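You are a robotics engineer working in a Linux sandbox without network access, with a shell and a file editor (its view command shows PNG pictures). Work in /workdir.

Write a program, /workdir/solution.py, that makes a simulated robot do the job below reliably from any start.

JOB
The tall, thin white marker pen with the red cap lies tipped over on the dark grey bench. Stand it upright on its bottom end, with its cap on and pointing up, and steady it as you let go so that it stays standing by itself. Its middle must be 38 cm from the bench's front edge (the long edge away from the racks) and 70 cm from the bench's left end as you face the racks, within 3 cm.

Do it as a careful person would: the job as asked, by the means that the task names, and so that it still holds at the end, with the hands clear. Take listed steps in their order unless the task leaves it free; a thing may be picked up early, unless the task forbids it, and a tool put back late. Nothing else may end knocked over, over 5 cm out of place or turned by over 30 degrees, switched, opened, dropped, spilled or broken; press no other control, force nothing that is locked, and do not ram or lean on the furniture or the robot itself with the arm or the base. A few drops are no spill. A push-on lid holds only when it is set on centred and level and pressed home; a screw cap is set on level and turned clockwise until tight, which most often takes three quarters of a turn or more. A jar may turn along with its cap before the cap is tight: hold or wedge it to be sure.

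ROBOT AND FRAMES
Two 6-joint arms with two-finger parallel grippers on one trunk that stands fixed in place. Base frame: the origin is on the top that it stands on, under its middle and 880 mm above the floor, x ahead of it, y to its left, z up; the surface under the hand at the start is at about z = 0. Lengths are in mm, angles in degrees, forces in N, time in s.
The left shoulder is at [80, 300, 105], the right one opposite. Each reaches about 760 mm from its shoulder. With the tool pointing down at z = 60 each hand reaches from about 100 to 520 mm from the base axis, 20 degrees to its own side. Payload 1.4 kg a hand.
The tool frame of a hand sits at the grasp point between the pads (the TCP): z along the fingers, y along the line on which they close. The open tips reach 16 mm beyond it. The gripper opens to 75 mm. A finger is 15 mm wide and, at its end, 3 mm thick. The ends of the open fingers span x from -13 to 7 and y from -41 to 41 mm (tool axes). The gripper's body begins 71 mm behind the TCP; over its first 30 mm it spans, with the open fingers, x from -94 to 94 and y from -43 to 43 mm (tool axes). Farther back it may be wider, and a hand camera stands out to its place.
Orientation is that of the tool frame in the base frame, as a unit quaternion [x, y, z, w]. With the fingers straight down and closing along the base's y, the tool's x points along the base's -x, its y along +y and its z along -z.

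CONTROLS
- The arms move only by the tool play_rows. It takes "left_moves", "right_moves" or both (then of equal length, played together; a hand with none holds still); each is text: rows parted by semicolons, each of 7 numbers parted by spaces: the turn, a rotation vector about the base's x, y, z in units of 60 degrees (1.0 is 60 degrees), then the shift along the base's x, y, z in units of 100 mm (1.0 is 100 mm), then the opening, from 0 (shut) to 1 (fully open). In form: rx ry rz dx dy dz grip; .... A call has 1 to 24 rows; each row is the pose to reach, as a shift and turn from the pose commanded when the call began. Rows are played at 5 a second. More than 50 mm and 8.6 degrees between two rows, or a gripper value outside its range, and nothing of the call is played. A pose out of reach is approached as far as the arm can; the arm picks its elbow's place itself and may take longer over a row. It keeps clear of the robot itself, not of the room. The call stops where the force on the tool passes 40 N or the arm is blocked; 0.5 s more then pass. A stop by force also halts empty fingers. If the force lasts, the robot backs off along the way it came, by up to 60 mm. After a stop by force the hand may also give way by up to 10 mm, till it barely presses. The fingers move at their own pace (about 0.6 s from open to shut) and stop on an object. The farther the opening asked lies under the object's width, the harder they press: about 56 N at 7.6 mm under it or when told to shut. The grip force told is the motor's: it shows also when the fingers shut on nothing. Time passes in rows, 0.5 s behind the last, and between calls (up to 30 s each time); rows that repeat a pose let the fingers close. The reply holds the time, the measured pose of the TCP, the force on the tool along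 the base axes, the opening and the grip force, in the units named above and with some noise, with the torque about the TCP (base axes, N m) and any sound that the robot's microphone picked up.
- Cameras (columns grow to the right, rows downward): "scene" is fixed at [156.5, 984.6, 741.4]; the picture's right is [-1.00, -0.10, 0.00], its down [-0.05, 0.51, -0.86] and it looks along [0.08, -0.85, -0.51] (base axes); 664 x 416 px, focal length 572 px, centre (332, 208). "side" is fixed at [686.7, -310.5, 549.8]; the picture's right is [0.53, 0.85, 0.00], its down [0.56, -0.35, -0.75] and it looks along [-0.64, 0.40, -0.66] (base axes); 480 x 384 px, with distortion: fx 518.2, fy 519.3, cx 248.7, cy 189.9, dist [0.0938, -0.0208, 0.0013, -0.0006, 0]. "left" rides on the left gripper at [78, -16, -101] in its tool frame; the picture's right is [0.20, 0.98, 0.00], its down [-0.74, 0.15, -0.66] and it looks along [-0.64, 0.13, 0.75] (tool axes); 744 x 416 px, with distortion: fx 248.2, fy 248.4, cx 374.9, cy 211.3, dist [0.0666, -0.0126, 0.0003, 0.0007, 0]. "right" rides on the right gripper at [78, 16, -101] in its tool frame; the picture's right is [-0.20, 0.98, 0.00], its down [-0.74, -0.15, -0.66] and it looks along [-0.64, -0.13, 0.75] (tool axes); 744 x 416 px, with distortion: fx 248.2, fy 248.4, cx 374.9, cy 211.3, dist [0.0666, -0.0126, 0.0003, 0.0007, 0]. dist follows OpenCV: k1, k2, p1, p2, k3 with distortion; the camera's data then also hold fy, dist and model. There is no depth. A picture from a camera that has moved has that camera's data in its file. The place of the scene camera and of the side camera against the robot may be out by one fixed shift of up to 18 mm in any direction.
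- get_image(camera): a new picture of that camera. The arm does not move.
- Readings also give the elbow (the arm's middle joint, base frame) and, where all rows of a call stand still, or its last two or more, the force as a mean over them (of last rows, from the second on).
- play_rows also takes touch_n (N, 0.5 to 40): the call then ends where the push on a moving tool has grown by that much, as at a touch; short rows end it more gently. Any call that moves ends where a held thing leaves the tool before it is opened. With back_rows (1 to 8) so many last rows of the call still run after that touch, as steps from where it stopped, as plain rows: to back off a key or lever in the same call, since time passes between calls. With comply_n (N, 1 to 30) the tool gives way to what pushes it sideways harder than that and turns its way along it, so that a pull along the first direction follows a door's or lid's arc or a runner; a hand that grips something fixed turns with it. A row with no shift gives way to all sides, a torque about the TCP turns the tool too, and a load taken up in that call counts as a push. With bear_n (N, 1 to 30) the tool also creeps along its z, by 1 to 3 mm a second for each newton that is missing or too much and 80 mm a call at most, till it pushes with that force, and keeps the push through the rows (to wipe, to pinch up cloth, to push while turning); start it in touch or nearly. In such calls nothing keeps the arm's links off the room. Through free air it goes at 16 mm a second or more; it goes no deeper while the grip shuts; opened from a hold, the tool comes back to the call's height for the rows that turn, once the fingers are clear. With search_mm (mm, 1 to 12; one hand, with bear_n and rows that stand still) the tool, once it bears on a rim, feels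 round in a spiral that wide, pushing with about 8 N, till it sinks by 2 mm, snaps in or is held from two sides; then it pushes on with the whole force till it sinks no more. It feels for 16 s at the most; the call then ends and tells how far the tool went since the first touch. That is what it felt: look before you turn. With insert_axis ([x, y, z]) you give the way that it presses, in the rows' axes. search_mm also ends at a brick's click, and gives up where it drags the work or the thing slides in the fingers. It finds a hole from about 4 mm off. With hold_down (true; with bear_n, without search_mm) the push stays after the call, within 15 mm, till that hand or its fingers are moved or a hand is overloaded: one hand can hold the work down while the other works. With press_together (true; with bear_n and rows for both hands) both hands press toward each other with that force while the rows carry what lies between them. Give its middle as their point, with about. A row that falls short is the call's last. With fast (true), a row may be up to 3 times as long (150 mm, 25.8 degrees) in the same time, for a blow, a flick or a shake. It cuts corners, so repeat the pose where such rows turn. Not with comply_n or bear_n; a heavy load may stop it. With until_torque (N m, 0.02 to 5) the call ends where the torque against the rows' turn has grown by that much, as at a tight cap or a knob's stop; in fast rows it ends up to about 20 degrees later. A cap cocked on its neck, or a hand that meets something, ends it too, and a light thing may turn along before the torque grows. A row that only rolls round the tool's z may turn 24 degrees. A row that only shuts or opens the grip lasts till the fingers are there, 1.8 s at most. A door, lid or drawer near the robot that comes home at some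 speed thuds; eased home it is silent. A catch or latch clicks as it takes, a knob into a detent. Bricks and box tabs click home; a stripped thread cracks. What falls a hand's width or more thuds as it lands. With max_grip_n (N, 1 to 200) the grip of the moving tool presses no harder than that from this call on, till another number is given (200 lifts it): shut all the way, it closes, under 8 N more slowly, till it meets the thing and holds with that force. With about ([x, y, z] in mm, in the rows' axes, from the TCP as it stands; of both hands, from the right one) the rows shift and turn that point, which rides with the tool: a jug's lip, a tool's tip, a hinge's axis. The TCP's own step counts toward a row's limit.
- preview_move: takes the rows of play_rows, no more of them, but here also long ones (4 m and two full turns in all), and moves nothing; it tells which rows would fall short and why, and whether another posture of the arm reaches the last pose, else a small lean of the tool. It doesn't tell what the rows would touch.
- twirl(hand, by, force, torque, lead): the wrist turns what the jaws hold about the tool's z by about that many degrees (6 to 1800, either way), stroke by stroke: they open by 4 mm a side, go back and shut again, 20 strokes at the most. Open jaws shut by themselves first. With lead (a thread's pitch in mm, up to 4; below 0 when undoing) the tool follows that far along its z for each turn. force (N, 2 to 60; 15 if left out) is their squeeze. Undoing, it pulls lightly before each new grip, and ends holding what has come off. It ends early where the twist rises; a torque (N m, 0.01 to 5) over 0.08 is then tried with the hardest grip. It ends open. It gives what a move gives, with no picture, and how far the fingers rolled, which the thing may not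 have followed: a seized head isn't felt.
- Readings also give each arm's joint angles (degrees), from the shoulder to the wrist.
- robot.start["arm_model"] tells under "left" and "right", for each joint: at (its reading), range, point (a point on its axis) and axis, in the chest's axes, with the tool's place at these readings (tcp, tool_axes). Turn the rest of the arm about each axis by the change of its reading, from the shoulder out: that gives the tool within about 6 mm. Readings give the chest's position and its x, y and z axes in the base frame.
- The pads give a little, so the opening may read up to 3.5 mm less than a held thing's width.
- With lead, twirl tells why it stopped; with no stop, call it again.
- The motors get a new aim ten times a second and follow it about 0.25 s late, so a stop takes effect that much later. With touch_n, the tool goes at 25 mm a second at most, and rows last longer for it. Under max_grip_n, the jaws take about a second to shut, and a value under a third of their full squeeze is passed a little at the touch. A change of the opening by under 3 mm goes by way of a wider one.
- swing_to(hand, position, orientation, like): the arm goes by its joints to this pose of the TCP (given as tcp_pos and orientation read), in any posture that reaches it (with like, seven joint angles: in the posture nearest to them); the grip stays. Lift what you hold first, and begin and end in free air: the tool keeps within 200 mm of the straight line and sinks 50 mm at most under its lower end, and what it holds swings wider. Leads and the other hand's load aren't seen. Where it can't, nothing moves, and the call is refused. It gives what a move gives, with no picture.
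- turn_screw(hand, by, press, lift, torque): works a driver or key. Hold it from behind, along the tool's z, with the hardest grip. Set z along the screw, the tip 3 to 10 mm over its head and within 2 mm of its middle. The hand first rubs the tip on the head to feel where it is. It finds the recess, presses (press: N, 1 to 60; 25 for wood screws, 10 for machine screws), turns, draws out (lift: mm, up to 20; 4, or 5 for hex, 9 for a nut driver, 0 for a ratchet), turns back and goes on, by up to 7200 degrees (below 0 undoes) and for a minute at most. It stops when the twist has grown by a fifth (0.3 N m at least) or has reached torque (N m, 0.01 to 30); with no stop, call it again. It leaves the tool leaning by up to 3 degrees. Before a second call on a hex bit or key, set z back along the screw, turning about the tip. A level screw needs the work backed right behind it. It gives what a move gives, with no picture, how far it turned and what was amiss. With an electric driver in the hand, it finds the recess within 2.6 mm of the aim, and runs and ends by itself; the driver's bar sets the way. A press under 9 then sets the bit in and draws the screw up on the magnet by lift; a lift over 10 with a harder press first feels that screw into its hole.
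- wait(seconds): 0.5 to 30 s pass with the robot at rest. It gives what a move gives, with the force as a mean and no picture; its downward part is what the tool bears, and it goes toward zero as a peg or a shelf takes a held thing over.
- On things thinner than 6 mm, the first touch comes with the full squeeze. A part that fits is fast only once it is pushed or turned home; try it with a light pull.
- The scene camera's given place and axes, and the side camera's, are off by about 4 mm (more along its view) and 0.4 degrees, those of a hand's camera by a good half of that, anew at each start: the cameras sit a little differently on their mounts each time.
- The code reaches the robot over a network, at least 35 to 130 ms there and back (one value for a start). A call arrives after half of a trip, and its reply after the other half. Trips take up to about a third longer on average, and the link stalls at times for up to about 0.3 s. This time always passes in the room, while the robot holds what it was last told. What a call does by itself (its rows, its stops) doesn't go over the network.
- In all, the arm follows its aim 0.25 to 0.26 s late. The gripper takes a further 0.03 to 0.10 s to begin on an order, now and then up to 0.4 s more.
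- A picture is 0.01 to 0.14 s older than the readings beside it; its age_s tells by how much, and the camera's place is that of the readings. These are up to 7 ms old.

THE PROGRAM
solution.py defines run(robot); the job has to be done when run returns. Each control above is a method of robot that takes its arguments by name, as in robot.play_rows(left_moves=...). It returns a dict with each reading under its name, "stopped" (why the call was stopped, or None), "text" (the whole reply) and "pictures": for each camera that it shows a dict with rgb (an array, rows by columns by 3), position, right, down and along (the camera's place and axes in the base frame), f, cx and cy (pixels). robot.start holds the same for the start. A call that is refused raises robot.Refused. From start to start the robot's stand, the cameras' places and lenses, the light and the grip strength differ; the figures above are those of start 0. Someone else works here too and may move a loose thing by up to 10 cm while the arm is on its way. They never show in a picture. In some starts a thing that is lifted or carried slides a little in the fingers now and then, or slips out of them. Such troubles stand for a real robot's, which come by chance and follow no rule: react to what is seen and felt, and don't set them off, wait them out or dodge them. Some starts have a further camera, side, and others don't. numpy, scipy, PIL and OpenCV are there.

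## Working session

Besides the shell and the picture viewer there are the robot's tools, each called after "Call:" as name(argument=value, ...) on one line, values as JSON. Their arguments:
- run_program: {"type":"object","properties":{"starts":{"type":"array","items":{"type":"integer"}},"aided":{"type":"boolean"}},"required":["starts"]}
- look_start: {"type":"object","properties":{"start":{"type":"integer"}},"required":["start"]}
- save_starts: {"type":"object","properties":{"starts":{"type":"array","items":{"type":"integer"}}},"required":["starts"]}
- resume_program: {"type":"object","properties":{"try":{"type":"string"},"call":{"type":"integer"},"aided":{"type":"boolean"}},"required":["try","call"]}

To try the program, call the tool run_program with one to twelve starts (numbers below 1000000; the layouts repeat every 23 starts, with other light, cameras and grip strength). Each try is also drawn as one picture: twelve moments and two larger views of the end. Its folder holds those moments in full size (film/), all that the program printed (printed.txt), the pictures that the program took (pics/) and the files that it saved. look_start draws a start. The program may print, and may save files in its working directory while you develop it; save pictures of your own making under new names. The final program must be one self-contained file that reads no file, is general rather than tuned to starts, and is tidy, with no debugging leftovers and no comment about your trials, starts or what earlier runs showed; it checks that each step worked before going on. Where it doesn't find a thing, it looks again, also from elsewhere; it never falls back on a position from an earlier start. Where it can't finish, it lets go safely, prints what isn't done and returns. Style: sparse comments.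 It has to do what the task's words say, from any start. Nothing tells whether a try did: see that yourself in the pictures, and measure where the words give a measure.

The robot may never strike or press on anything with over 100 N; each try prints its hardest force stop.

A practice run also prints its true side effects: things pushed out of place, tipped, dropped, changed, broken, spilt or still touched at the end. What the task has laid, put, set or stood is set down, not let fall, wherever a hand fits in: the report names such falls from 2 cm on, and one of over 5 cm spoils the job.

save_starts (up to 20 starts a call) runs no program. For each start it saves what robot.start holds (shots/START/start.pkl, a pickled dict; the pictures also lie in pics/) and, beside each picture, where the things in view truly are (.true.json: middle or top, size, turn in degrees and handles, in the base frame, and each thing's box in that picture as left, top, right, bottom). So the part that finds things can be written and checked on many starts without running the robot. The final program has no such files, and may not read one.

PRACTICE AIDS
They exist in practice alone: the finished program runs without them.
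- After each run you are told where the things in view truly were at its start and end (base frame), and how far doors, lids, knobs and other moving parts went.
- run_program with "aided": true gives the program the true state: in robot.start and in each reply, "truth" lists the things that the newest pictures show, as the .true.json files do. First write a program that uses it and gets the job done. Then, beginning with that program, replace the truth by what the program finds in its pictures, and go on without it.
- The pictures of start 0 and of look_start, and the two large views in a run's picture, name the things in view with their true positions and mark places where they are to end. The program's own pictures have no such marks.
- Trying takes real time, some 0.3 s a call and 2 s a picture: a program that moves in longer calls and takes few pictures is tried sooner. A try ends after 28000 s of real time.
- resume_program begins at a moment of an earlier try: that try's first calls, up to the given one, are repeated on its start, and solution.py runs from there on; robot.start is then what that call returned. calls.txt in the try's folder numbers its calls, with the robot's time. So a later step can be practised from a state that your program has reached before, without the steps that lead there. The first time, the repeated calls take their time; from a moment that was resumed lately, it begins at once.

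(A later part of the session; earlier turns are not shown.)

Call:
run_program(starts=[15,24,26], aided=true)

```text
start 15: the program ran to its end; ended at 167 s after 112 calls; force stops 0; side effects: none; picture: runs/011_start15/film.png
truly, at the start (base frame, mm): marker pen middle [281.0, -41.0, 9.0], turned -90.0 degrees; pricing bench top [227.0, 60.0, 0.0], turned -90.0 degrees; marker cap middle [333.0, -41.0, 9.0], turned -90.0 degrees; stock card middle [300.0, -250.0, 0.0], turned -93.0 degrees; rubber stamp middle [180.0, -290.0, 39.0], turned -90.0 degrees; surface cleaner bottle middle [350.0, 535.0, 131.0], turned -96.0 degrees; bathroom cleaner bottle middle [674.0, 278.0, 115.0], turned -90.0 degrees; price list middle [455.0, -40.0, 0.0]; ink pad middle [434.0, -260.0, 6.0], turned -90.0 degrees; bottle cap middle [351.0, 545.0, 251.0], turned -96.0 degrees; bottle cap middle [674.0, 278.0, 217.0], turned -90.0 degrees; bottle cap middle [200.0, -430.0, 217.0], turned -97.0 degrees; bathroom cleaner bottle middle [200.0, -430.0, 115.0], turned -97.0 degrees; bottle cap middle [399.0, -412.0, 197.0], turned -85.0 degrees; sponge middle [190.0, 540.0, 16.0]; ink pad lid middle [509.0, -260.0, 12.0], turned to 175.0 degrees (shut 0.0, open 175.0)
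truly, at the end (base frame, mm): marker pen middle [253.0, 66.0, 61.0], turned 47.0 degrees; pricing bench top [227.0, 60.0, 0.0], turned -90.0 degrees; bottle cap middle [351.0, 545.0, 251.0], turned -96.0 degrees; rubber stamp middle [180.0, -290.0, 39.0], turned -90.0 degrees; surface cleaner bottle middle [350.0, 535.0, 131.0], turned -96.0 degrees; stock card middle [300.0, -250.0, 0.0], turned -93.0 degrees; bottle cap middle [200.0, -430.0, 217.0], turned -97.0 degrees; marker cap middle [253.0, 66.0, 113.0], turned 47.0 degrees; bathroom cleaner bottle middle [200.0, -430.0, 115.0], turned -97.0 degrees; sponge middle [190.0, 540.0, 16.0]; bottle cap middle [399.0, -412.0, 197.0], turned -85.0 degrees; ink pad middle [434.0, -260.0, 6.0], turned -90.0 degrees; toilet cleaner bottle middle [400.0, -422.0, 94.0], turned -85.0 degrees; price list middle [455.0, -40.0, 0.0]; spray bottle middle [190.0, 685.0, 135.0], turned -90.0 degrees; bottle cap middle [363.0, 699.0, 249.0], turned -82.0 degrees
truly, parts that move: ink pad lid turns from 0 (shut) to 175 (open) degrees: 175 at the start, 175 to 175 on the way, 175 at the end; pen drawer slides from 0 (shut) to 320 (open) mm: 0 at the start, 0 to 0 on the way, 0 at the end; spray bottle trigger turns from 0 (shut) to 20 (open) degrees: -0 at the start, -0 to -0 on the way, -0 at the end
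The pen stands upright, about 6 mm from its place.
The pen stands upright, about 8 mm from its place.
The pen stands upright, about 7 mm from its place.
The pen stands upright, about 9 mm from its place.
The pen stands upright, about 7 mm from its place.
The pen stands upright, about 8 mm from its place.

start 24: the program ran to its end; ended at 919 s after 676 calls; force stops 0; side effects: none; picture: runs/011_start24/film.png
truly, at the start (base frame, mm): marker pen middle [281.0, 10.0, 9.0], turned -90.0 degrees; pricing bench top [226.0, 110.0, 0.0], turned -90.0 degrees; ink pad middle [434.0, -210.0, 6.0], turned -90.0 degrees; bottle cap middle [399.0, -361.0, 197.0], turned -85.0 degrees; stock card middle [300.0, -200.0, 0.0], turned -93.0 degrees; toilet cleaner bottle middle [400.0, -372.0, 94.0], turned -85.0 degrees; ink pad lid middle [509.0, -210.0, 12.0], turned to 175.0 degrees (shut 0.0, open 175.0); rubber stamp middle [180.0, -240.0, 39.0], turned -90.0 degrees; marker cap middle [333.0, 9.0, 9.0], turned -90.0 degrees; bathroom cleaner bottle middle [200.0, -380.0, 115.0], turned -97.0 degrees; bottle cap middle [200.0, -380.0, 217.0], turned -97.0 degrees; price list middle [455.0, 10.0, 0.0]; bottle cap middle [386.0, -502.0, 197.0], turned -100.0 degrees; toilet cleaner bottle middle [385.0, -512.0, 94.0], turned -100.0 degrees; bottle cap middle [527.0, -507.0, 197.0], turned -102.0 degrees; dented toilet cleaner bottle middle [525.0, -517.0, 94.0], turned -102.0 degrees
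truly, at the end (base frame, mm): marker pen middle [244.0, 111.0, 61.0], turned -125.0 degrees; pricing bench top [226.0, 110.0, 0.0], turned -90.0 degrees; rubber stamp middle [180.0, -240.0, 39.0], turned -90.0 degrees; bottle cap middle [200.0, -380.0, 217.0], turned -97.0 degrees; stock card middle [300.0, -200.0, 0.0], turned -93.0 degrees; bathroom cleaner bottle middle [200.0, -380.0, 115.0], turned -97.0 degrees; bottle cap middle [351.0, 595.0, 251.0], turned -96.0 degrees; marker cap middle [244.0, 111.0, 113.0], turned -125.0 degrees; surface cleaner bottle middle [350.0, 585.0, 131.0], turned -96.0 degrees; bottle cap middle [399.0, -361.0, 197.0], turned -85.0 degrees; sponge middle [190.0, 590.0, 16.0]; ink pad middle [434.0, -210.0, 6.0], turned -90.0 degrees; toilet cleaner bottle middle [400.0, -372.0, 94.0], turned -85.0 degrees; bottle cap middle [210.0, -510.0, 217.0], turned -78.0 degrees; bathroom cleaner bottle middle [210.0, -510.0, 115.0], turned -78.0 degrees; price list middle [455.0, 10.0, 0.0]
truly, parts that move: ink pad lid turns from 0 (shut) to 175 (open) degrees: 175 at the start, 175 to 175 on the way, 175 at the end; pen drawer slides from 0 (shut) to 320 (open) mm: 0 at the start, 0 to 0 on the way, 0 at the end; card drawer slides from 0 (shut) to 320 (open) mm: 0 at the start, 0 to 0 on the way, 0 at the end; spray bottle trigger turns from 0 (shut) to 20 (open) degrees: -0 at the start, -0 to -0 on the way, -0 at the end; brush drawer slides from 0 (shut) to 320 (open) mm: 0 at the start, 0 to 0 on the way, 0 at the end
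The pen stands upright, about 3 mm from its place.
The pen stands upright, about 2 mm from its place.
Trying again: the pen has moved out of this grasp's reach.
Trying again: the pen slipped out of the fingers.
The pen stands upright, about 4 mm from its place.
Trying again: stopped in row 7 (right hand): the held thing left the tool; the commanded pose is now the measured one.
Trying again: stopped in row 12 (right hand): the held thing left the tool; the commanded pose is now the measured one.
The pen stands upright, about 3 mm from its place.
The pen stands upright, about 4 mm from its place.
The pen stands upright, about 3 mm from its place.

start 26: the program ran to its end; ended at 726 s after 527 calls; force stops 0; side effects: none; picture: runs/011_start26/film.png
truly, at the start (base frame, mm): marker pen middle [331.0, -91.0, 9.0], turned -90.0 degrees; pricing bench top [277.0, 10.0, 0.0], turned -90.0 degrees; surface cleaner bottle middle [400.0, 485.0, 131.0], turned -96.0 degrees; marker cap middle [383.0, -91.0, 9.0], turned -90.0 degrees; stock card middle [350.0, -300.0, 0.0], turned -93.0 degrees; rubber stamp middle [230.0, -340.0, 39.0], turned -90.0 degrees; sponge middle [240.0, 490.0, 16.0]; ink pad middle [484.0, -310.0, 6.0], turned -90.0 degrees; price list middle [505.0, -90.0, 0.0]; bottle cap middle [250.0, -480.0, 217.0], turned -97.0 degrees; bathroom cleaner bottle middle [250.0, -480.0, 115.0], turned -97.0 degrees; bottle cap middle [449.0, -462.0, 197.0], turned -85.0 degrees; bathroom cleaner bottle middle [724.0, 228.0, 115.0], turned -90.0 degrees; floor cleaner bottle middle [415.0, 635.0, 131.0], turned -82.0 degrees; ink pad lid middle [559.0, -310.0, 12.0], turned to 175.0 degrees (shut 0.0, open 175.0); toilet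 cleaner bottle middle [450.0, -472.0, 94.0], turned -85.0 degrees
truly, at the end (base frame, mm): marker pen middle [296.0, 15.0, 61.0], turned -107.0 degrees; pricing bench top [277.0, 10.0, 0.0], turned -90.0 degrees; bottle cap middle [401.0, 495.0, 251.0], turned -96.0 degrees; marker cap middle [296.0, 15.0, 113.0], turned -107.0 degrees; surface cleaner bottle middle [400.0, 485.0, 131.0], turned -96.0 degrees; sponge middle [240.0, 490.0, 16.0]; rubber stamp middle [230.0, -340.0, 39.0], turned -90.0 degrees; stock card middle [350.0, -300.0, 0.0], turned -93.0 degrees; spray bottle middle [240.0, 635.0, 135.0], turned -90.0 degrees; bottle cap middle [250.0, -480.0, 217.0], turned -97.0 degrees; bottle cap middle [413.0, 649.0, 249.0], turned -82.0 degrees; bathroom cleaner bottle middle [250.0, -480.0, 115.0], turned -97.0 degrees; floor cleaner bottle middle [415.0, 635.0, 131.0], turned -82.0 degrees; price list middle [505.0, -90.0, 0.0]; ink pad middle [484.0, -310.0, 6.0], turned -90.0 degrees; bottle cap middle [449.0, -462.0, 197.0], turned -85.0 degrees
truly, parts that move: ink pad lid turns from 0 (shut) to 175 (open) degrees: 175 at the start, 175 to 175 on the way, 175 at the end; spray bottle trigger turns from 0 (shut) to 20 (open) degrees: -0 at the start, -0 to -0 on the way, -0 at the end
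The pen stands upright, about 5 mm from its place.
Trying again: stopped in row 4 (right hand): the held thing left the tool; the commanded pose is now the measured one.
Looking again: the left hand fell short of its way.
The pen stands upright, about 6 mm from its place.
Trying again: stopped in row 9 (right hand): the held thing left the tool; the commanded pose is now the measured one.
The pen stands upright, about 6 mm from its place.
The pen stands upright, about 6 mm from its place.
The pen stands upright, about 6 mm from its place.
The pen stands upright, about 4 mm from its place.
```

```bash
cd /workdir && for s in 15 24 26; do echo == $s; grep -E 'SCATTER|TROUBLE|locate|move_into' runs/011_start$s/notes.txt | sed -E 's/ m 0\.[0-9]+//; s/ +/ /g; s/ ?TRUE.*//; s/stopped in row.*/slip/' | cut -c1-110 | grep -v 'ax \[ *-\?0\.[0-9]* *-\?0\.[0-9]* 57.3' | head -42; done
```

```text
== 15
10 locate foot [196.6 -38.7 8.9] ax [57.3 -0.2 -0. ]
62 pick TROUBLE the pen is no longer in front of the hand
SCATTER TROUBLE the pen is no longer in front of the hand
73 pick TROUBLE the pen is no longer in front of the hand
SCATTER TROUBLE the pen is no longer in front of the hand
84 pick TROUBLE the pen is no longer in front of the hand
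SCATTER TROUBLE the pen is no longer in front of the hand
95 pick TROUBLE the pen is no longer in front of the hand
SCATTER TROUBLE the pen is no longer in front of the hand
106 pick TROUBLE the pen is no longer in front of the hand
SCATTER TROUBLE the pen is no longer in front of the hand
== 24
10 locate foot [237.4 10.1 8.9] ax [57.3 -0.7 -0. ]
SCATTER drop [ 15. -48. 0.] -132
74 locate foot [273. 78.4 8.9] ax [-42. -39. 0.]
102 move_into_reach 
105 locate foot [152.3 12.2 8.9] ax [57.3 1.2 -0. ]
SCATTER drop [-10. -23.4 0. ] 84
169 locate foot [247. 192.4 8.9] ax [ 0.2 -57.3 -0. ]
172 pick TROUBLE the pen has moved out of this grasp's reach
172 move_into_reach TROUBLE the pen has moved out of this grasp's reach
178 locate foot [241. 68.7 8.9] ax [ 0.2 57.3 -0. ]
212 move_into_reach 
215 locate foot [152.1 -5.6 8.9] ax [57.3 -0.2 -0. ]
230 pick TROUBLE the pen slipped out of the fingers
235 locate foot [154.4 20.4 8.9] ax [57.3 0.7 -0. ]
SCATTER drop [-48.3 -59.1 0. ] -18
302 locate foot [181.9 79.8 8.9] ax [53. 21.8 -0. ]
337 move_into_reach 
340 locate foot [148.4 6.4 8.9] ax [57.3 0.8 -0. ]
357 turn_upright TROUBLE slip
362 locate foot [151.4 11.3 8.9] ax [57.2 2.8 -0. ]
379 turn_upright TROUBLE slip
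385 locate foot [175.8 29.5 8.9] ax [56.1 11.4 -0. ]
420 move_into_reach 
423 locate foot [152.9 25.7 8.9] ax [57.3 0.3 -0. ]
SCATTER drop [-32.8 14.8 0. ] -139
487 locate foot [245.5 124.5 8.9] ax [-36.1 -44.5 0. ]
521 move_into_reach 
524 locate foot [154. 16.6 8.9] ax [57.3 1.3 -0. ]
SCATTER drop [-42.3 6.8 0. ] -84
593 locate foot [226.3 135.5 8.9] ax [ 18.1 -54.4 -0. ]
628 move_into_reach 
631 locate foot [156. 17.6 8.9] ax [57.3 0.9 -0. ]
== 26
10 locate foot [265.5 -88.5 8.9] ax [57.3 -0.7 -0. ] m 1.00
SCATTER drop [ -4.6 -40.1 0. ] 108
68 locate foot [288.6 -35.6 8.9] ax [-16.8 54.8 -0. ]
82 pick TROUBLE slip
87 locate foot [291.9 -34.4 8.9] ax [-16.2 55. -0. ]
SCATTER drop [-35. -12.1 0. ] 56
146 locate foot [226.7 2.7 8.9] ax [22.3 52.8 -0. ]
179 move_into_reach 
181 locate foot [189. -5.1 8.9] ax [ 56.4 -10.2 -0. ] m 1.00
197 turn_upright TROUBLE slip
201 locate foot [194.1 7.1 8.9] ax [57.3 -0.8 -0. ] m 1.00
SCATTER drop [1.3 1.6 0. ] 178
261 locate foot [310.5 20.2 8.9] ax [-54.6 -17.3 0. ]
295 move_into_reach 
297 locate foot [195.1 -17.1 8.9] ax [56.5 -9.8 -0. ] m 1.00
SCATTER drop [22.6 9.3 0. ] 167
355 locate foot [337.1 25.3 8.9] ax [-56. -12. 0.]
391 move_into_reach 
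393 locate foot [197.1 -12.7 8.9] ax [56.5 -9.6 -0. ] m 1.00
SCATTER drop [-20.9 7.2 0. ] -171
451 locate foot [287.5 26.7 8.9] ax [-53.3 -21.1 0. ]
486 move_into_reach 
488 locate foot [195.4 -17.7 8.9] ax [ 56.4 -10.2 -0. ] m 1.00
```

```bash
cd /workdir; ls; cat build.sh; wc -l src/*.py; cat src/a_head.py src/b_see.py
```

```text
ba0.py
ba1.py
build.sh
chk.py
dev
e1.py
e2.py
e3.py
ed.py
final.py
geo.py
kin.py
lib0.py
lp.py
man.py
pics
rp.py
runs
sheet.py
shots
solution.py
src
start0
t1.py
t10.py
t11.py
t2.py
t3.py
t4.py
t5.py
t6.py
t7.py
t8.py
t9.py
tab.py
#!/bin/bash
cat src/a_head.py src/b_see.py src/c_arm.py src/d_job.py > final.py
if [ -n "$1" ]; then cat final.py "$@" > solution.py; else cp final.py solution.py; fi
   77 src/a_head.py
  324 src/b_see.py
  180 src/c_arm.py
  282 src/d_job.py
   67 src/z_log.py
   25 src/z_scatter.py
  955 total
"""Stand the marker pen upright, cap up, at a place measured from the bench's edges.

The left hand's camera measures the bench and watches. The right hand takes the pen by its cap,
turns it upright and sets it down. Hand pictures are levelled on the room's straight lines,
because the joint readings are some degrees off. Lengths are in mm, in the base frame.
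"""
from contextlib import suppress
from dataclasses import dataclass, replace
from functools import partial
from itertools import product

import cv2
import numpy as np
from scipy.ndimage import gaussian_filter1d, map_coordinates
from scipy.spatial.transform import Rotation

FROM_FRONT, FROM_LEFT = 380.0, 700.0

# Pen, measured from its bottom end: white foot, red band, white barrel, red cap.
BAND_START, BAND_END, CAP_START, PEN_LENGTH = 13.0, 34.4, 91.4, 135.0
BARREL_RADIUS, CAP_RADIUS = 8.9, 8.7

GRIP_FORCE = 25.0
FULL_OPENING, IDLE_OPENING = 75.0, 4.0
HAND_CAMERA = np.array([78.0, 0.0, -101.0])
CARRY_HEIGHT = 28.0

UP = np.array([0.0, 0.0, 1.0])
HANDS = ("left", "right")
ASIDE = {"left": 15.0, "right": 30.0}  # azimuths at which a hand is out of the other's way


class Trouble(Exception):
    """A step did not work."""


def unit(v):
    v = np.asarray(v, float)
    return v / np.maximum(np.linalg.norm(v, axis=-1, keepdims=True), 1e-12)


def turn(rotvec):
    return Rotation.from_rotvec(rotvec).as_matrix()


def turn_between(start, end):
    return Rotation.from_matrix(end @ start.T).as_rotvec()


def orthonormal(matrix):
    u, _, vt = np.linalg.svd(matrix)
    return u @ vt


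def angle_between(a, b):
    return float(np.degrees(np.arccos(np.clip(unit(a) @ unit(b), -1, 1))))


def heading(v):
    return float(np.degrees(np.arctan2(v[1], v[0])))


def level_direction(degrees):
    return np.array([np.cos(np.radians(degrees)), np.sin(np.radians(degrees)), 0.0])


def wrap(degrees, period=360.0):
    return (degrees + period / 2) % period - period / 2


def tool_axes(azimuth, pitch):
    """Fingers toward `azimuth`, `pitch` below level, closing level, camera underneath."""
    z = np.cos(np.radians(pitch)) * level_direction(azimuth) - np.sin(np.radians(pitch)) * UP
    y = level_direction(azimuth + 90)
    return np.column_stack([np.cross(y, z), y, z])


class View:
    """A picture with its camera's place; `axes` holds right, down and along as columns."""

    def __init__(self, name, picture):
        self.name = name
        self.rgb = np.asarray(picture["rgb"], np.float32)
        self.place = np.array(picture["position"], float)
        self.axes = orthonormal(np.column_stack([picture[k] for k in ("right", "down", "along")]))
        self.f = picture["f"]
        self.matrix = np.array([[self.f, 0, picture["cx"]],
                                [0, picture.get("fy", self.f), picture["cy"]], [0, 0, 1]], float)
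        self.dist = np.array(picture.get("dist", np.zeros(5)), float)

    def project(self, points):
        """Pixels of points; those far outside the field of view land outside the picture."""
        local = (np.asarray(points) - self.place) @ self.axes
        x, y = np.moveaxis(local[..., :2] / np.maximum(local[..., 2:], 1e-6), -1, 0)
        k1, k2, p1, p2, k3 = self.dist
        r = np.minimum(x * x + y * y, 4.0)
        radial = 1 + r * (k1 + r * (k2 + r * k3))
        x, y = np.clip(x, -4, 4), np.clip(y, -4, 4)
        bent = np.stack([x * radial + 2 * p1 * x * y + p2 * (r + 2 * x * x),
                         y * radial + p1 * (r + 2 * y * y) + 2 * p2 * x * y], -1)
        return bent * np.diag(self.matrix)[:2] + self.matrix[:2, 2]

    def rays(self, pixels):
        flat = cv2.undistortPointsIter(np.asarray(pixels, float).reshape(-1, 1, 2), self.matrix,
                                       self.dist, None, None, (3, 30, 1e-9)).reshape(-1, 2)
        return unit(np.column_stack([flat, np.ones(len(flat))])) @ self.axes.T

    def inside(self, pixels):
        rows, columns = self.rgb.shape[:2]
        return ((pixels >= 1) & (pixels <= [columns - 2, rows - 2])).all(-1)

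    def clear_of_fingers(self, pixels):
        if self.name not in HANDS:
            return np.ones(pixels.shape[:-1], bool)
        x, y = np.moveaxis((pixels - self.matrix[:2, 2]) / self.f, -1, 0)
        return (y < -0.25) | (np.abs(x) > np.minimum(0.65 + 1.1 * y, 0.97))

    def at_height(self, point, z):
        """Where the line of sight through `point` has the height z."""
        sight = point - self.place
        return self.place + sight * (z - self.place[2]) / min(sight[2], -1e-6)

    def plane_of(self, pen):
        """The normal of the plane through the camera and the pen's axis."""
        return unit(np.cross(pen.foot - self.place, pen.axis))


def sample(image, pixels):
    return map_coordinates(image, [pixels[..., 1], pixels[..., 0]], order=1, mode="nearest")


def straight_lines(view, pen=None):
    """For each straight edge but the pen's: the normal of its plane of sight, its ray and length."""
    grey = cv2.GaussianBlur(view.rgb.mean(2), (0, 0), 0.8)
    grey = (255 * (grey / 255) ** 0.6).astype(np.uint8)
    found = cv2.createLineSegmentDetector(cv2.LSD_REFINE_STD, 1.0).detect(grey)[0]
    if found is None:
        raise Trouble(f"the {view.name} camera shows no straight lines")
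    ends = found.reshape(-1, 2, 2)
    lengths = np.linalg.norm(ends[:, 0] - ends[:, 1], axis=1)
    a, b = view.rays(ends[:, 0]), view.rays(ends[:, 1])
    keep = (lengths > 15) & view.clear_of_fingers(ends.mean(1))
    if pen:
        keep &= np.abs(unit(a + b) @ view.plane_of(pen)) > 0.15
    return unit(np.cross(a, b))[keep], unit(a + b)[keep], lengths[keep]


def square_up(normals, middles, lengths, yaw, free):
    """The turn that makes most lines run along the axes, its spread in degrees and its support."""
    fix = turn(np.radians(yaw) * UP)
    damping = np.diag(np.radians(np.where(free, 5, 0.001)) ** -2)
    for slack in np.radians([4, 4, 3, 2, 2, 1.5, 1, 1, 0.7, 0.7, 0.5, 0.5, 0.5]):
        n, m = normals @ fix.T, middles @ fix.T
        reach = np.sqrt(np.maximum(1 - m ** 2, 0.04))
        axis = np.eye(3)[np.abs(n / reach).argmin(1)]
        miss = (n / reach * axis).sum(1)
        sigma = np.hypot(slack, np.radians(25 / lengths))
        support = np.minimum(lengths, 150) / (1 + (miss / sigma) ** 2) ** 2
        weight = support / 30 / sigma ** 2
        slope = np.cross(n, axis / reach)
        normal = slope.T @ (slope * weight[:, None]) + damping
        fix = turn(-np.linalg.solve(normal, slope.T @ (weight * miss))) @ fix
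    return fix, np.degrees(np.sqrt(np.diag(np.linalg.inv(normal)))), support.sum()


def best_square(normals, middles, lengths, yaw=None, tilts=True):
    """The best such turn, with its yaw given or free and its tilt nil or free."""
    fits = [square_up(normals, middles, lengths, guess, (tilts, tilts, yaw is None))
            for guess in (range(-12, 13, 4) if yaw is None else [yaw])]
    fix, spread, _ = max(fits, key=lambda fit: fit[2])
    if spread.max() > 0.6 or angle_between(fix[:, 2], UP) > 10:
        raise Trouble("the room's lines give no level")
    return fix


def steps_to_floor(view, origin, outward, lane):
    """Straight edges across a lane on the bench's plane beyond which it is warmer and no darker.

    Each is given as its distance along `outward` and its strength, the nearest first.
    """
    distances = np.arange(0, 700, 1.5)
    pixels = view.project(origin + np.multiply.outer(distances, outward)[:, None]
                          + np.multiply.outer(lane, np.cross(UP, outward)))
    r, g, b = (np.log(sample(view.rgb[..., k], pixels) + 8) for k in range(3))
    steps = 7.5 * gaussian_filter1d(np.dstack([(r + g + b) / 3, 3 * (r - b)]), 3, axis=0, order=1)
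    steps *= cv2.erode(view.inside(pixels).astype(np.uint8), np.ones((13, 1)))[..., None]
    stretches = np.lib.stride_tricks.sliding_window_view(steps, 31, axis=1)[:, ::3]
    lighter, warmer = np.moveaxis(np.percentile(stretches, 35, axis=-1), -1, 0)
    strength = np.where((lighter > -0.02) & (warmer > 0.05), lighter + 2 * warmer, 0).max(1)
    return [(origin @ outward + distances[k], strength[k]) for k in range(8, len(strength) - 8)
            if strength[k] > 0.22 and strength[k] == strength[k - 8:k + 9].max()]


def agreed(sightings):
    """The distance at which several pictures, each with its list of edges, show the strongest."""
    def group_at(distance):
        nearby = ([step for step in steps if abs(step[0] - distance) < 22] for steps in sightings)
        return [max(steps, key=lambda step: step[1]) for steps in nearby if steps]

    groups = (group_at(distance) for steps in sightings for distance, _ in steps)
    group = max(groups, key=lambda group: sum(strength for _, strength in group), default=[])
    if len(group) < 2:
        raise Trouble("the bench's edges were not seen clearly")
    return float(np.mean([distance for distance, _ in group]))


def bench_corner(views, room):
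    """The corner of front edge and left end, from levelled pictures taken over the bench."""
    ahead, leftward = room[:, 0], room[:, 1]
    front = agreed([steps_to_floor(view, view.place * [1, 1, 0], -ahead, np.arange(-400, 400, 4.0))
                    for view in views])
    end = agreed([steps_to_floor(view, (view.place @ leftward) * leftward - front * ahead, leftward,
                                 -np.arange(12, 220, 4.0))[:1] for view in views])
    return end * leftward - front * ahead


@dataclass
class Pen:
    foot: np.ndarray
    axis: np.ndarray
    match: float = 0.0

    def at(self, height):
        return self.foot + np.multiply.outer(height, self.axis)

    @property
    def middle(self):
        return self.at(PEN_LENGTH / 2)

    @property
    def tilt(self):
        return angle_between(self.axis, UP)

    @property
    def stands(self):
        return self.tilt < 45


def pen_surface(view, pen, heights, angles, grow=0.0):
    """Points on the pen; angle 0 faces the camera and 1 or -1 lies on the outline."""
    heights, angles = np.broadcast_arrays(heights, angles)
    to_camera = view.place - pen.foot
    to_camera = to_camera - pen.axis * (to_camera @ pen.axis)
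    facing = unit(to_camera)
    radius = np.where(heights >= CAP_START, CAP_RADIUS, BARREL_RADIUS) + grow
    phi = angles * np.arccos(np.clip(radius / max(np.linalg.norm(to_camera), 1e-6), 0, 1))
    around = (np.multiply.outer(np.cos(phi), facing)
              + np.multiply.outer(np.sin(phi), np.cross(pen.axis, facing)))
    return pen.at(heights) + radius[..., None] * around, around


def is_red_part(heights):
    return ((heights > BAND_START) & (heights < BAND_END)) | (heights > CAP_START)


def pen_edges(view, pen):
    """Points on the pen's edges, the way out of each, and whether red lies inside it."""
    heights = np.r_[np.linspace(3, BAND_START - 3, 3), np.linspace(BAND_START + 3, BAND_END - 3, 7),
                    np.linspace(BAND_END + 3, CAP_START - 3, 14),
                    np.linspace(CAP_START + 3, PEN_LENGTH - 4, 10)]
    edges = []
    for side in (-1.0, 1.0):
        edges.append((*pen_surface(view, pen, heights, side), is_red_part(heights)))
    across = np.linspace(-0.55, 0.55, 7)
    camera_height = (view.place - pen.foot) @ pen.axis
    for height, way, red in ((0, -1, False), (BAND_START, -1, True), (BAND_END, 1, True),
                             (CAP_START, -1, True), (PEN_LENGTH, 1, True)):
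        is_end = height in (0, PEN_LENGTH)
        far_rim = is_end and way * (camera_height - height) > 0
        points, _ = pen_surface(view, pen, height, across + 2 * far_rim, -0.7 * is_end)
        edges.append((points, np.tile(way * pen.axis, (7, 1)), np.full(7, red)))
    return [np.concatenate(part) for part in zip(*edges)]


def fit_pen(view, pen, redness, brightness):
    """Move the pen's model until its edges lie on those in the picture."""
    first_axis = pen.axis
    for share in (0.9, 0.7, 0.5, 0.4, 0.3, 0.25, 0.2, 0.2):
        middle = pen.middle
        sight = middle - view.place
        span = max(2.0, share * view.f * CAP_RADIUS / np.linalg.norm(sight))
        points, outward, red = pen_edges(view, pen)
        pixels = view.project(points)
        normal = unit(view.project(points + 0.1 * outward) - pixels)
        offsets = np.arange(-span - 1, span + 1.01, 0.25)
        probes = pixels[:, None] + offsets[:, None] * normal[:, None]
        profile = np.where(red[:, None], sample(redness, probes), sample(brightness, probes))
        fall = -4 * gaussian_filter1d(profile, 3, axis=1, order=1, mode="nearest")
        fall = np.where(red[:, None], fall, np.maximum(fall, -0.5 * fall))
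        peak = (fall * np.exp(-0.5 * (offsets / span) ** 2)).argmax(1)
        miss, strength = offsets[peak], fall[np.arange(len(peak)), peak]
        usable = view.inside(probes).all(1) & (np.abs(miss) < span + 0.5)
        trust = usable * np.clip((strength - 2) / 10, 0, 1)

        pivots = np.array([unit(np.cross(pen.axis, sight)), np.zeros(3)])
        pivots[1] = np.cross(pen.axis, pivots[0])
        motions = [*np.eye(3), *(np.cross(p, points - middle) * np.radians(1) for p in pivots)]
        slope = np.column_stack([((view.project(points + 0.1 * m) - pixels) * normal).sum(1) * 10
                                 for m in motions])
        prior = np.array([1e-4, 1e-4, 1e-4, 0.02, 1e-3])
        drift = np.r_[0, 0, 0, np.degrees(pivots @ np.cross(first_axis, pen.axis))]
        step = np.zeros(5)
        for scale in (1.0, 0.5, 0.25, 0.25):
            weight = trust / (1 + ((miss - slope @ step) / (scale * span)) ** 2) ** 2
            step = np.linalg.solve(slope.T @ (slope * weight[:, None]) + np.diag(prior),
                                   slope.T @ (weight * miss) - prior * drift)
        axis = turn(np.radians(step[3:]) @ pivots) @ pen.axis
        pen = Pen(middle + step[:3] - axis * PEN_LENGTH / 2, axis)
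    return pen


def pen_match(view, pen, red_mask, brightness):
    """How well the picture's colours agree with the pen's model, at most 1."""
    def shares(low, high, angles=np.linspace(-0.5, 0.5, 5), grow=0.0):
        pixels = view.project(pen_surface(view, pen, np.linspace(low, high, 12)[:, None],
                                          angles, grow)[0])
        seen = view.inside(pixels)
        if seen.sum() < 5:
            return None
        pixels = pixels[seen]
        return sample(red_mask, pixels).mean(), np.median(sample(brightness, pixels))

    foot, band = shares(3, BAND_START - 3), shares(BAND_START + 3, BAND_END - 2)
    barrel, cap = shares(BAND_END + 4, CAP_START - 4), shares(CAP_START + 3, PEN_LENGTH - 3)
    beside = shares(BAND_START, PEN_LENGTH, np.array([-1.0, 1.0]), 5.0)
    beyond = shares(PEN_LENGTH + 10, PEN_LENGTH + 20, grow=-6.0)
    if None in (band, barrel, cap, beside) or barrel[1] < 1.8 * band[1] + 10:
        return 0.0
    match = band[0] * (1 - barrel[0]) * (0.7 + 0.3 * cap[0]) * max(0.0, 1 - 3 * beside[0])
    if foot:
        match *= (1 - foot[0]) * np.clip(foot[1] / barrel[1] / 0.5, 0, 1)
    else:
        match *= 0.9
    return match * (1 - beyond[0] if beyond else 1) * (cap[0] > 0.15)


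def barrel_candidates(view, red_mask):
    """Pairs of rays to the facing ends of two red patches that could frame the white barrel."""
    count, labels, stats, _ = cv2.connectedComponentsWithStats(red_mask.astype(np.uint8))
    largest = 1 + np.argsort(-stats[1:count, cv2.CC_STAT_AREA])[:14]
    patches = [np.argwhere(labels == k)[:, ::-1].astype(float)
               for k in largest if stats[k, cv2.CC_STAT_AREA] >= 12]
    for i, a in enumerate(patches):
        for b in patches[:i]:
            way = unit(b.mean(0) - a.mean(0))
            ends = [p[p @ w >= np.percentile(p @ w, 80)].mean(0) for p, w in ((a, way), (b, -way))]
            ends = [e + w * (np.percentile(p @ w, 97) - e @ w)
                    for e, p, w in zip(ends, (a, b), (way, -way))]
            gap, size = np.linalg.norm(ends[1] - ends[0]), np.sqrt(max(len(a), len(b)))
            between = np.linspace(*ends, 9)[2:-2]
            bright = np.median(sample(view.rgb[..., 2], between))
            dark = np.median(sample(view.rgb[..., 2], np.r_[a, b]))
            if 0.6 * size < gap < 5 * size and bright > 1.8 * dark + 10:
                first, second = view.rays(ends)
                yield first, second
                yield second, first


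def find_pen(view, axis=None):
    """The best match for the pen in a picture: lying, or pointing roughly along `axis`."""
    r, g, b = np.moveaxis(view.rgb, -1, 0)
    redness = np.maximum(r - np.maximum(g, b) - 0.5 * np.abs(g - b), 0)
    red_mask = (redness > 0.38 * r + 7).astype(np.float32)
    brightness = (g + b) / 2
    best = None
    for to_band, to_cap in barrel_candidates(view, red_mask):
        plane = unit(np.cross(to_band, to_cap))
        if axis is None:
            way = unit(np.cross(plane, UP))
            way *= np.sign(np.cross(to_band, way) @ plane)
        elif abs(plane @ axis) < 0.6:
            way = unit(axis - plane * (plane @ axis))
        else:
            continue
        depths = np.linalg.lstsq(np.column_stack([-to_band, to_cap]),
                                 (CAP_START - BAND_END) * way, rcond=None)[0]
        if not 50 < depths.min() < 2500:
            continue
        surface = view.place + depths[0] * to_band
        behind = unit(to_band - way * (to_band @ way)) * BARREL_RADIUS
        pen = fit_pen(view, Pen(surface + behind - BAND_END * way, way), redness, brightness)
        pen.match = pen_match(view, pen, red_mask, brightness)
        if pen.match > (best.match if best else 0.5) and angle_between(pen.axis, way) < 35:
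            best = pen
    return best




def find_resting_pen(view):
    """The pen as it lies or stands on the bench, from a levelled picture."""
    found = []
    for pen in filter(None, (find_pen(view), find_pen(view, UP))):
        plane = view.plane_of(pen)
        axis = unit(UP - plane * plane[2] if pen.stands else np.cross(plane, UP))
        axis *= np.sign(axis @ pen.axis)
        middle = view.at_height(pen.middle, PEN_LENGTH / 2 if pen.stands else BARREL_RADIUS)
        misfit = np.linalg.norm(middle - pen.middle) / np.linalg.norm(middle - view.place)
        if misfit < 0.15 and angle_between(axis, pen.axis) < 25:
            found.append(Pen(middle - axis * PEN_LENGTH / 2, axis, pen.match - misfit))
    return max(found, key=lambda pen: pen.match, default=None)
```

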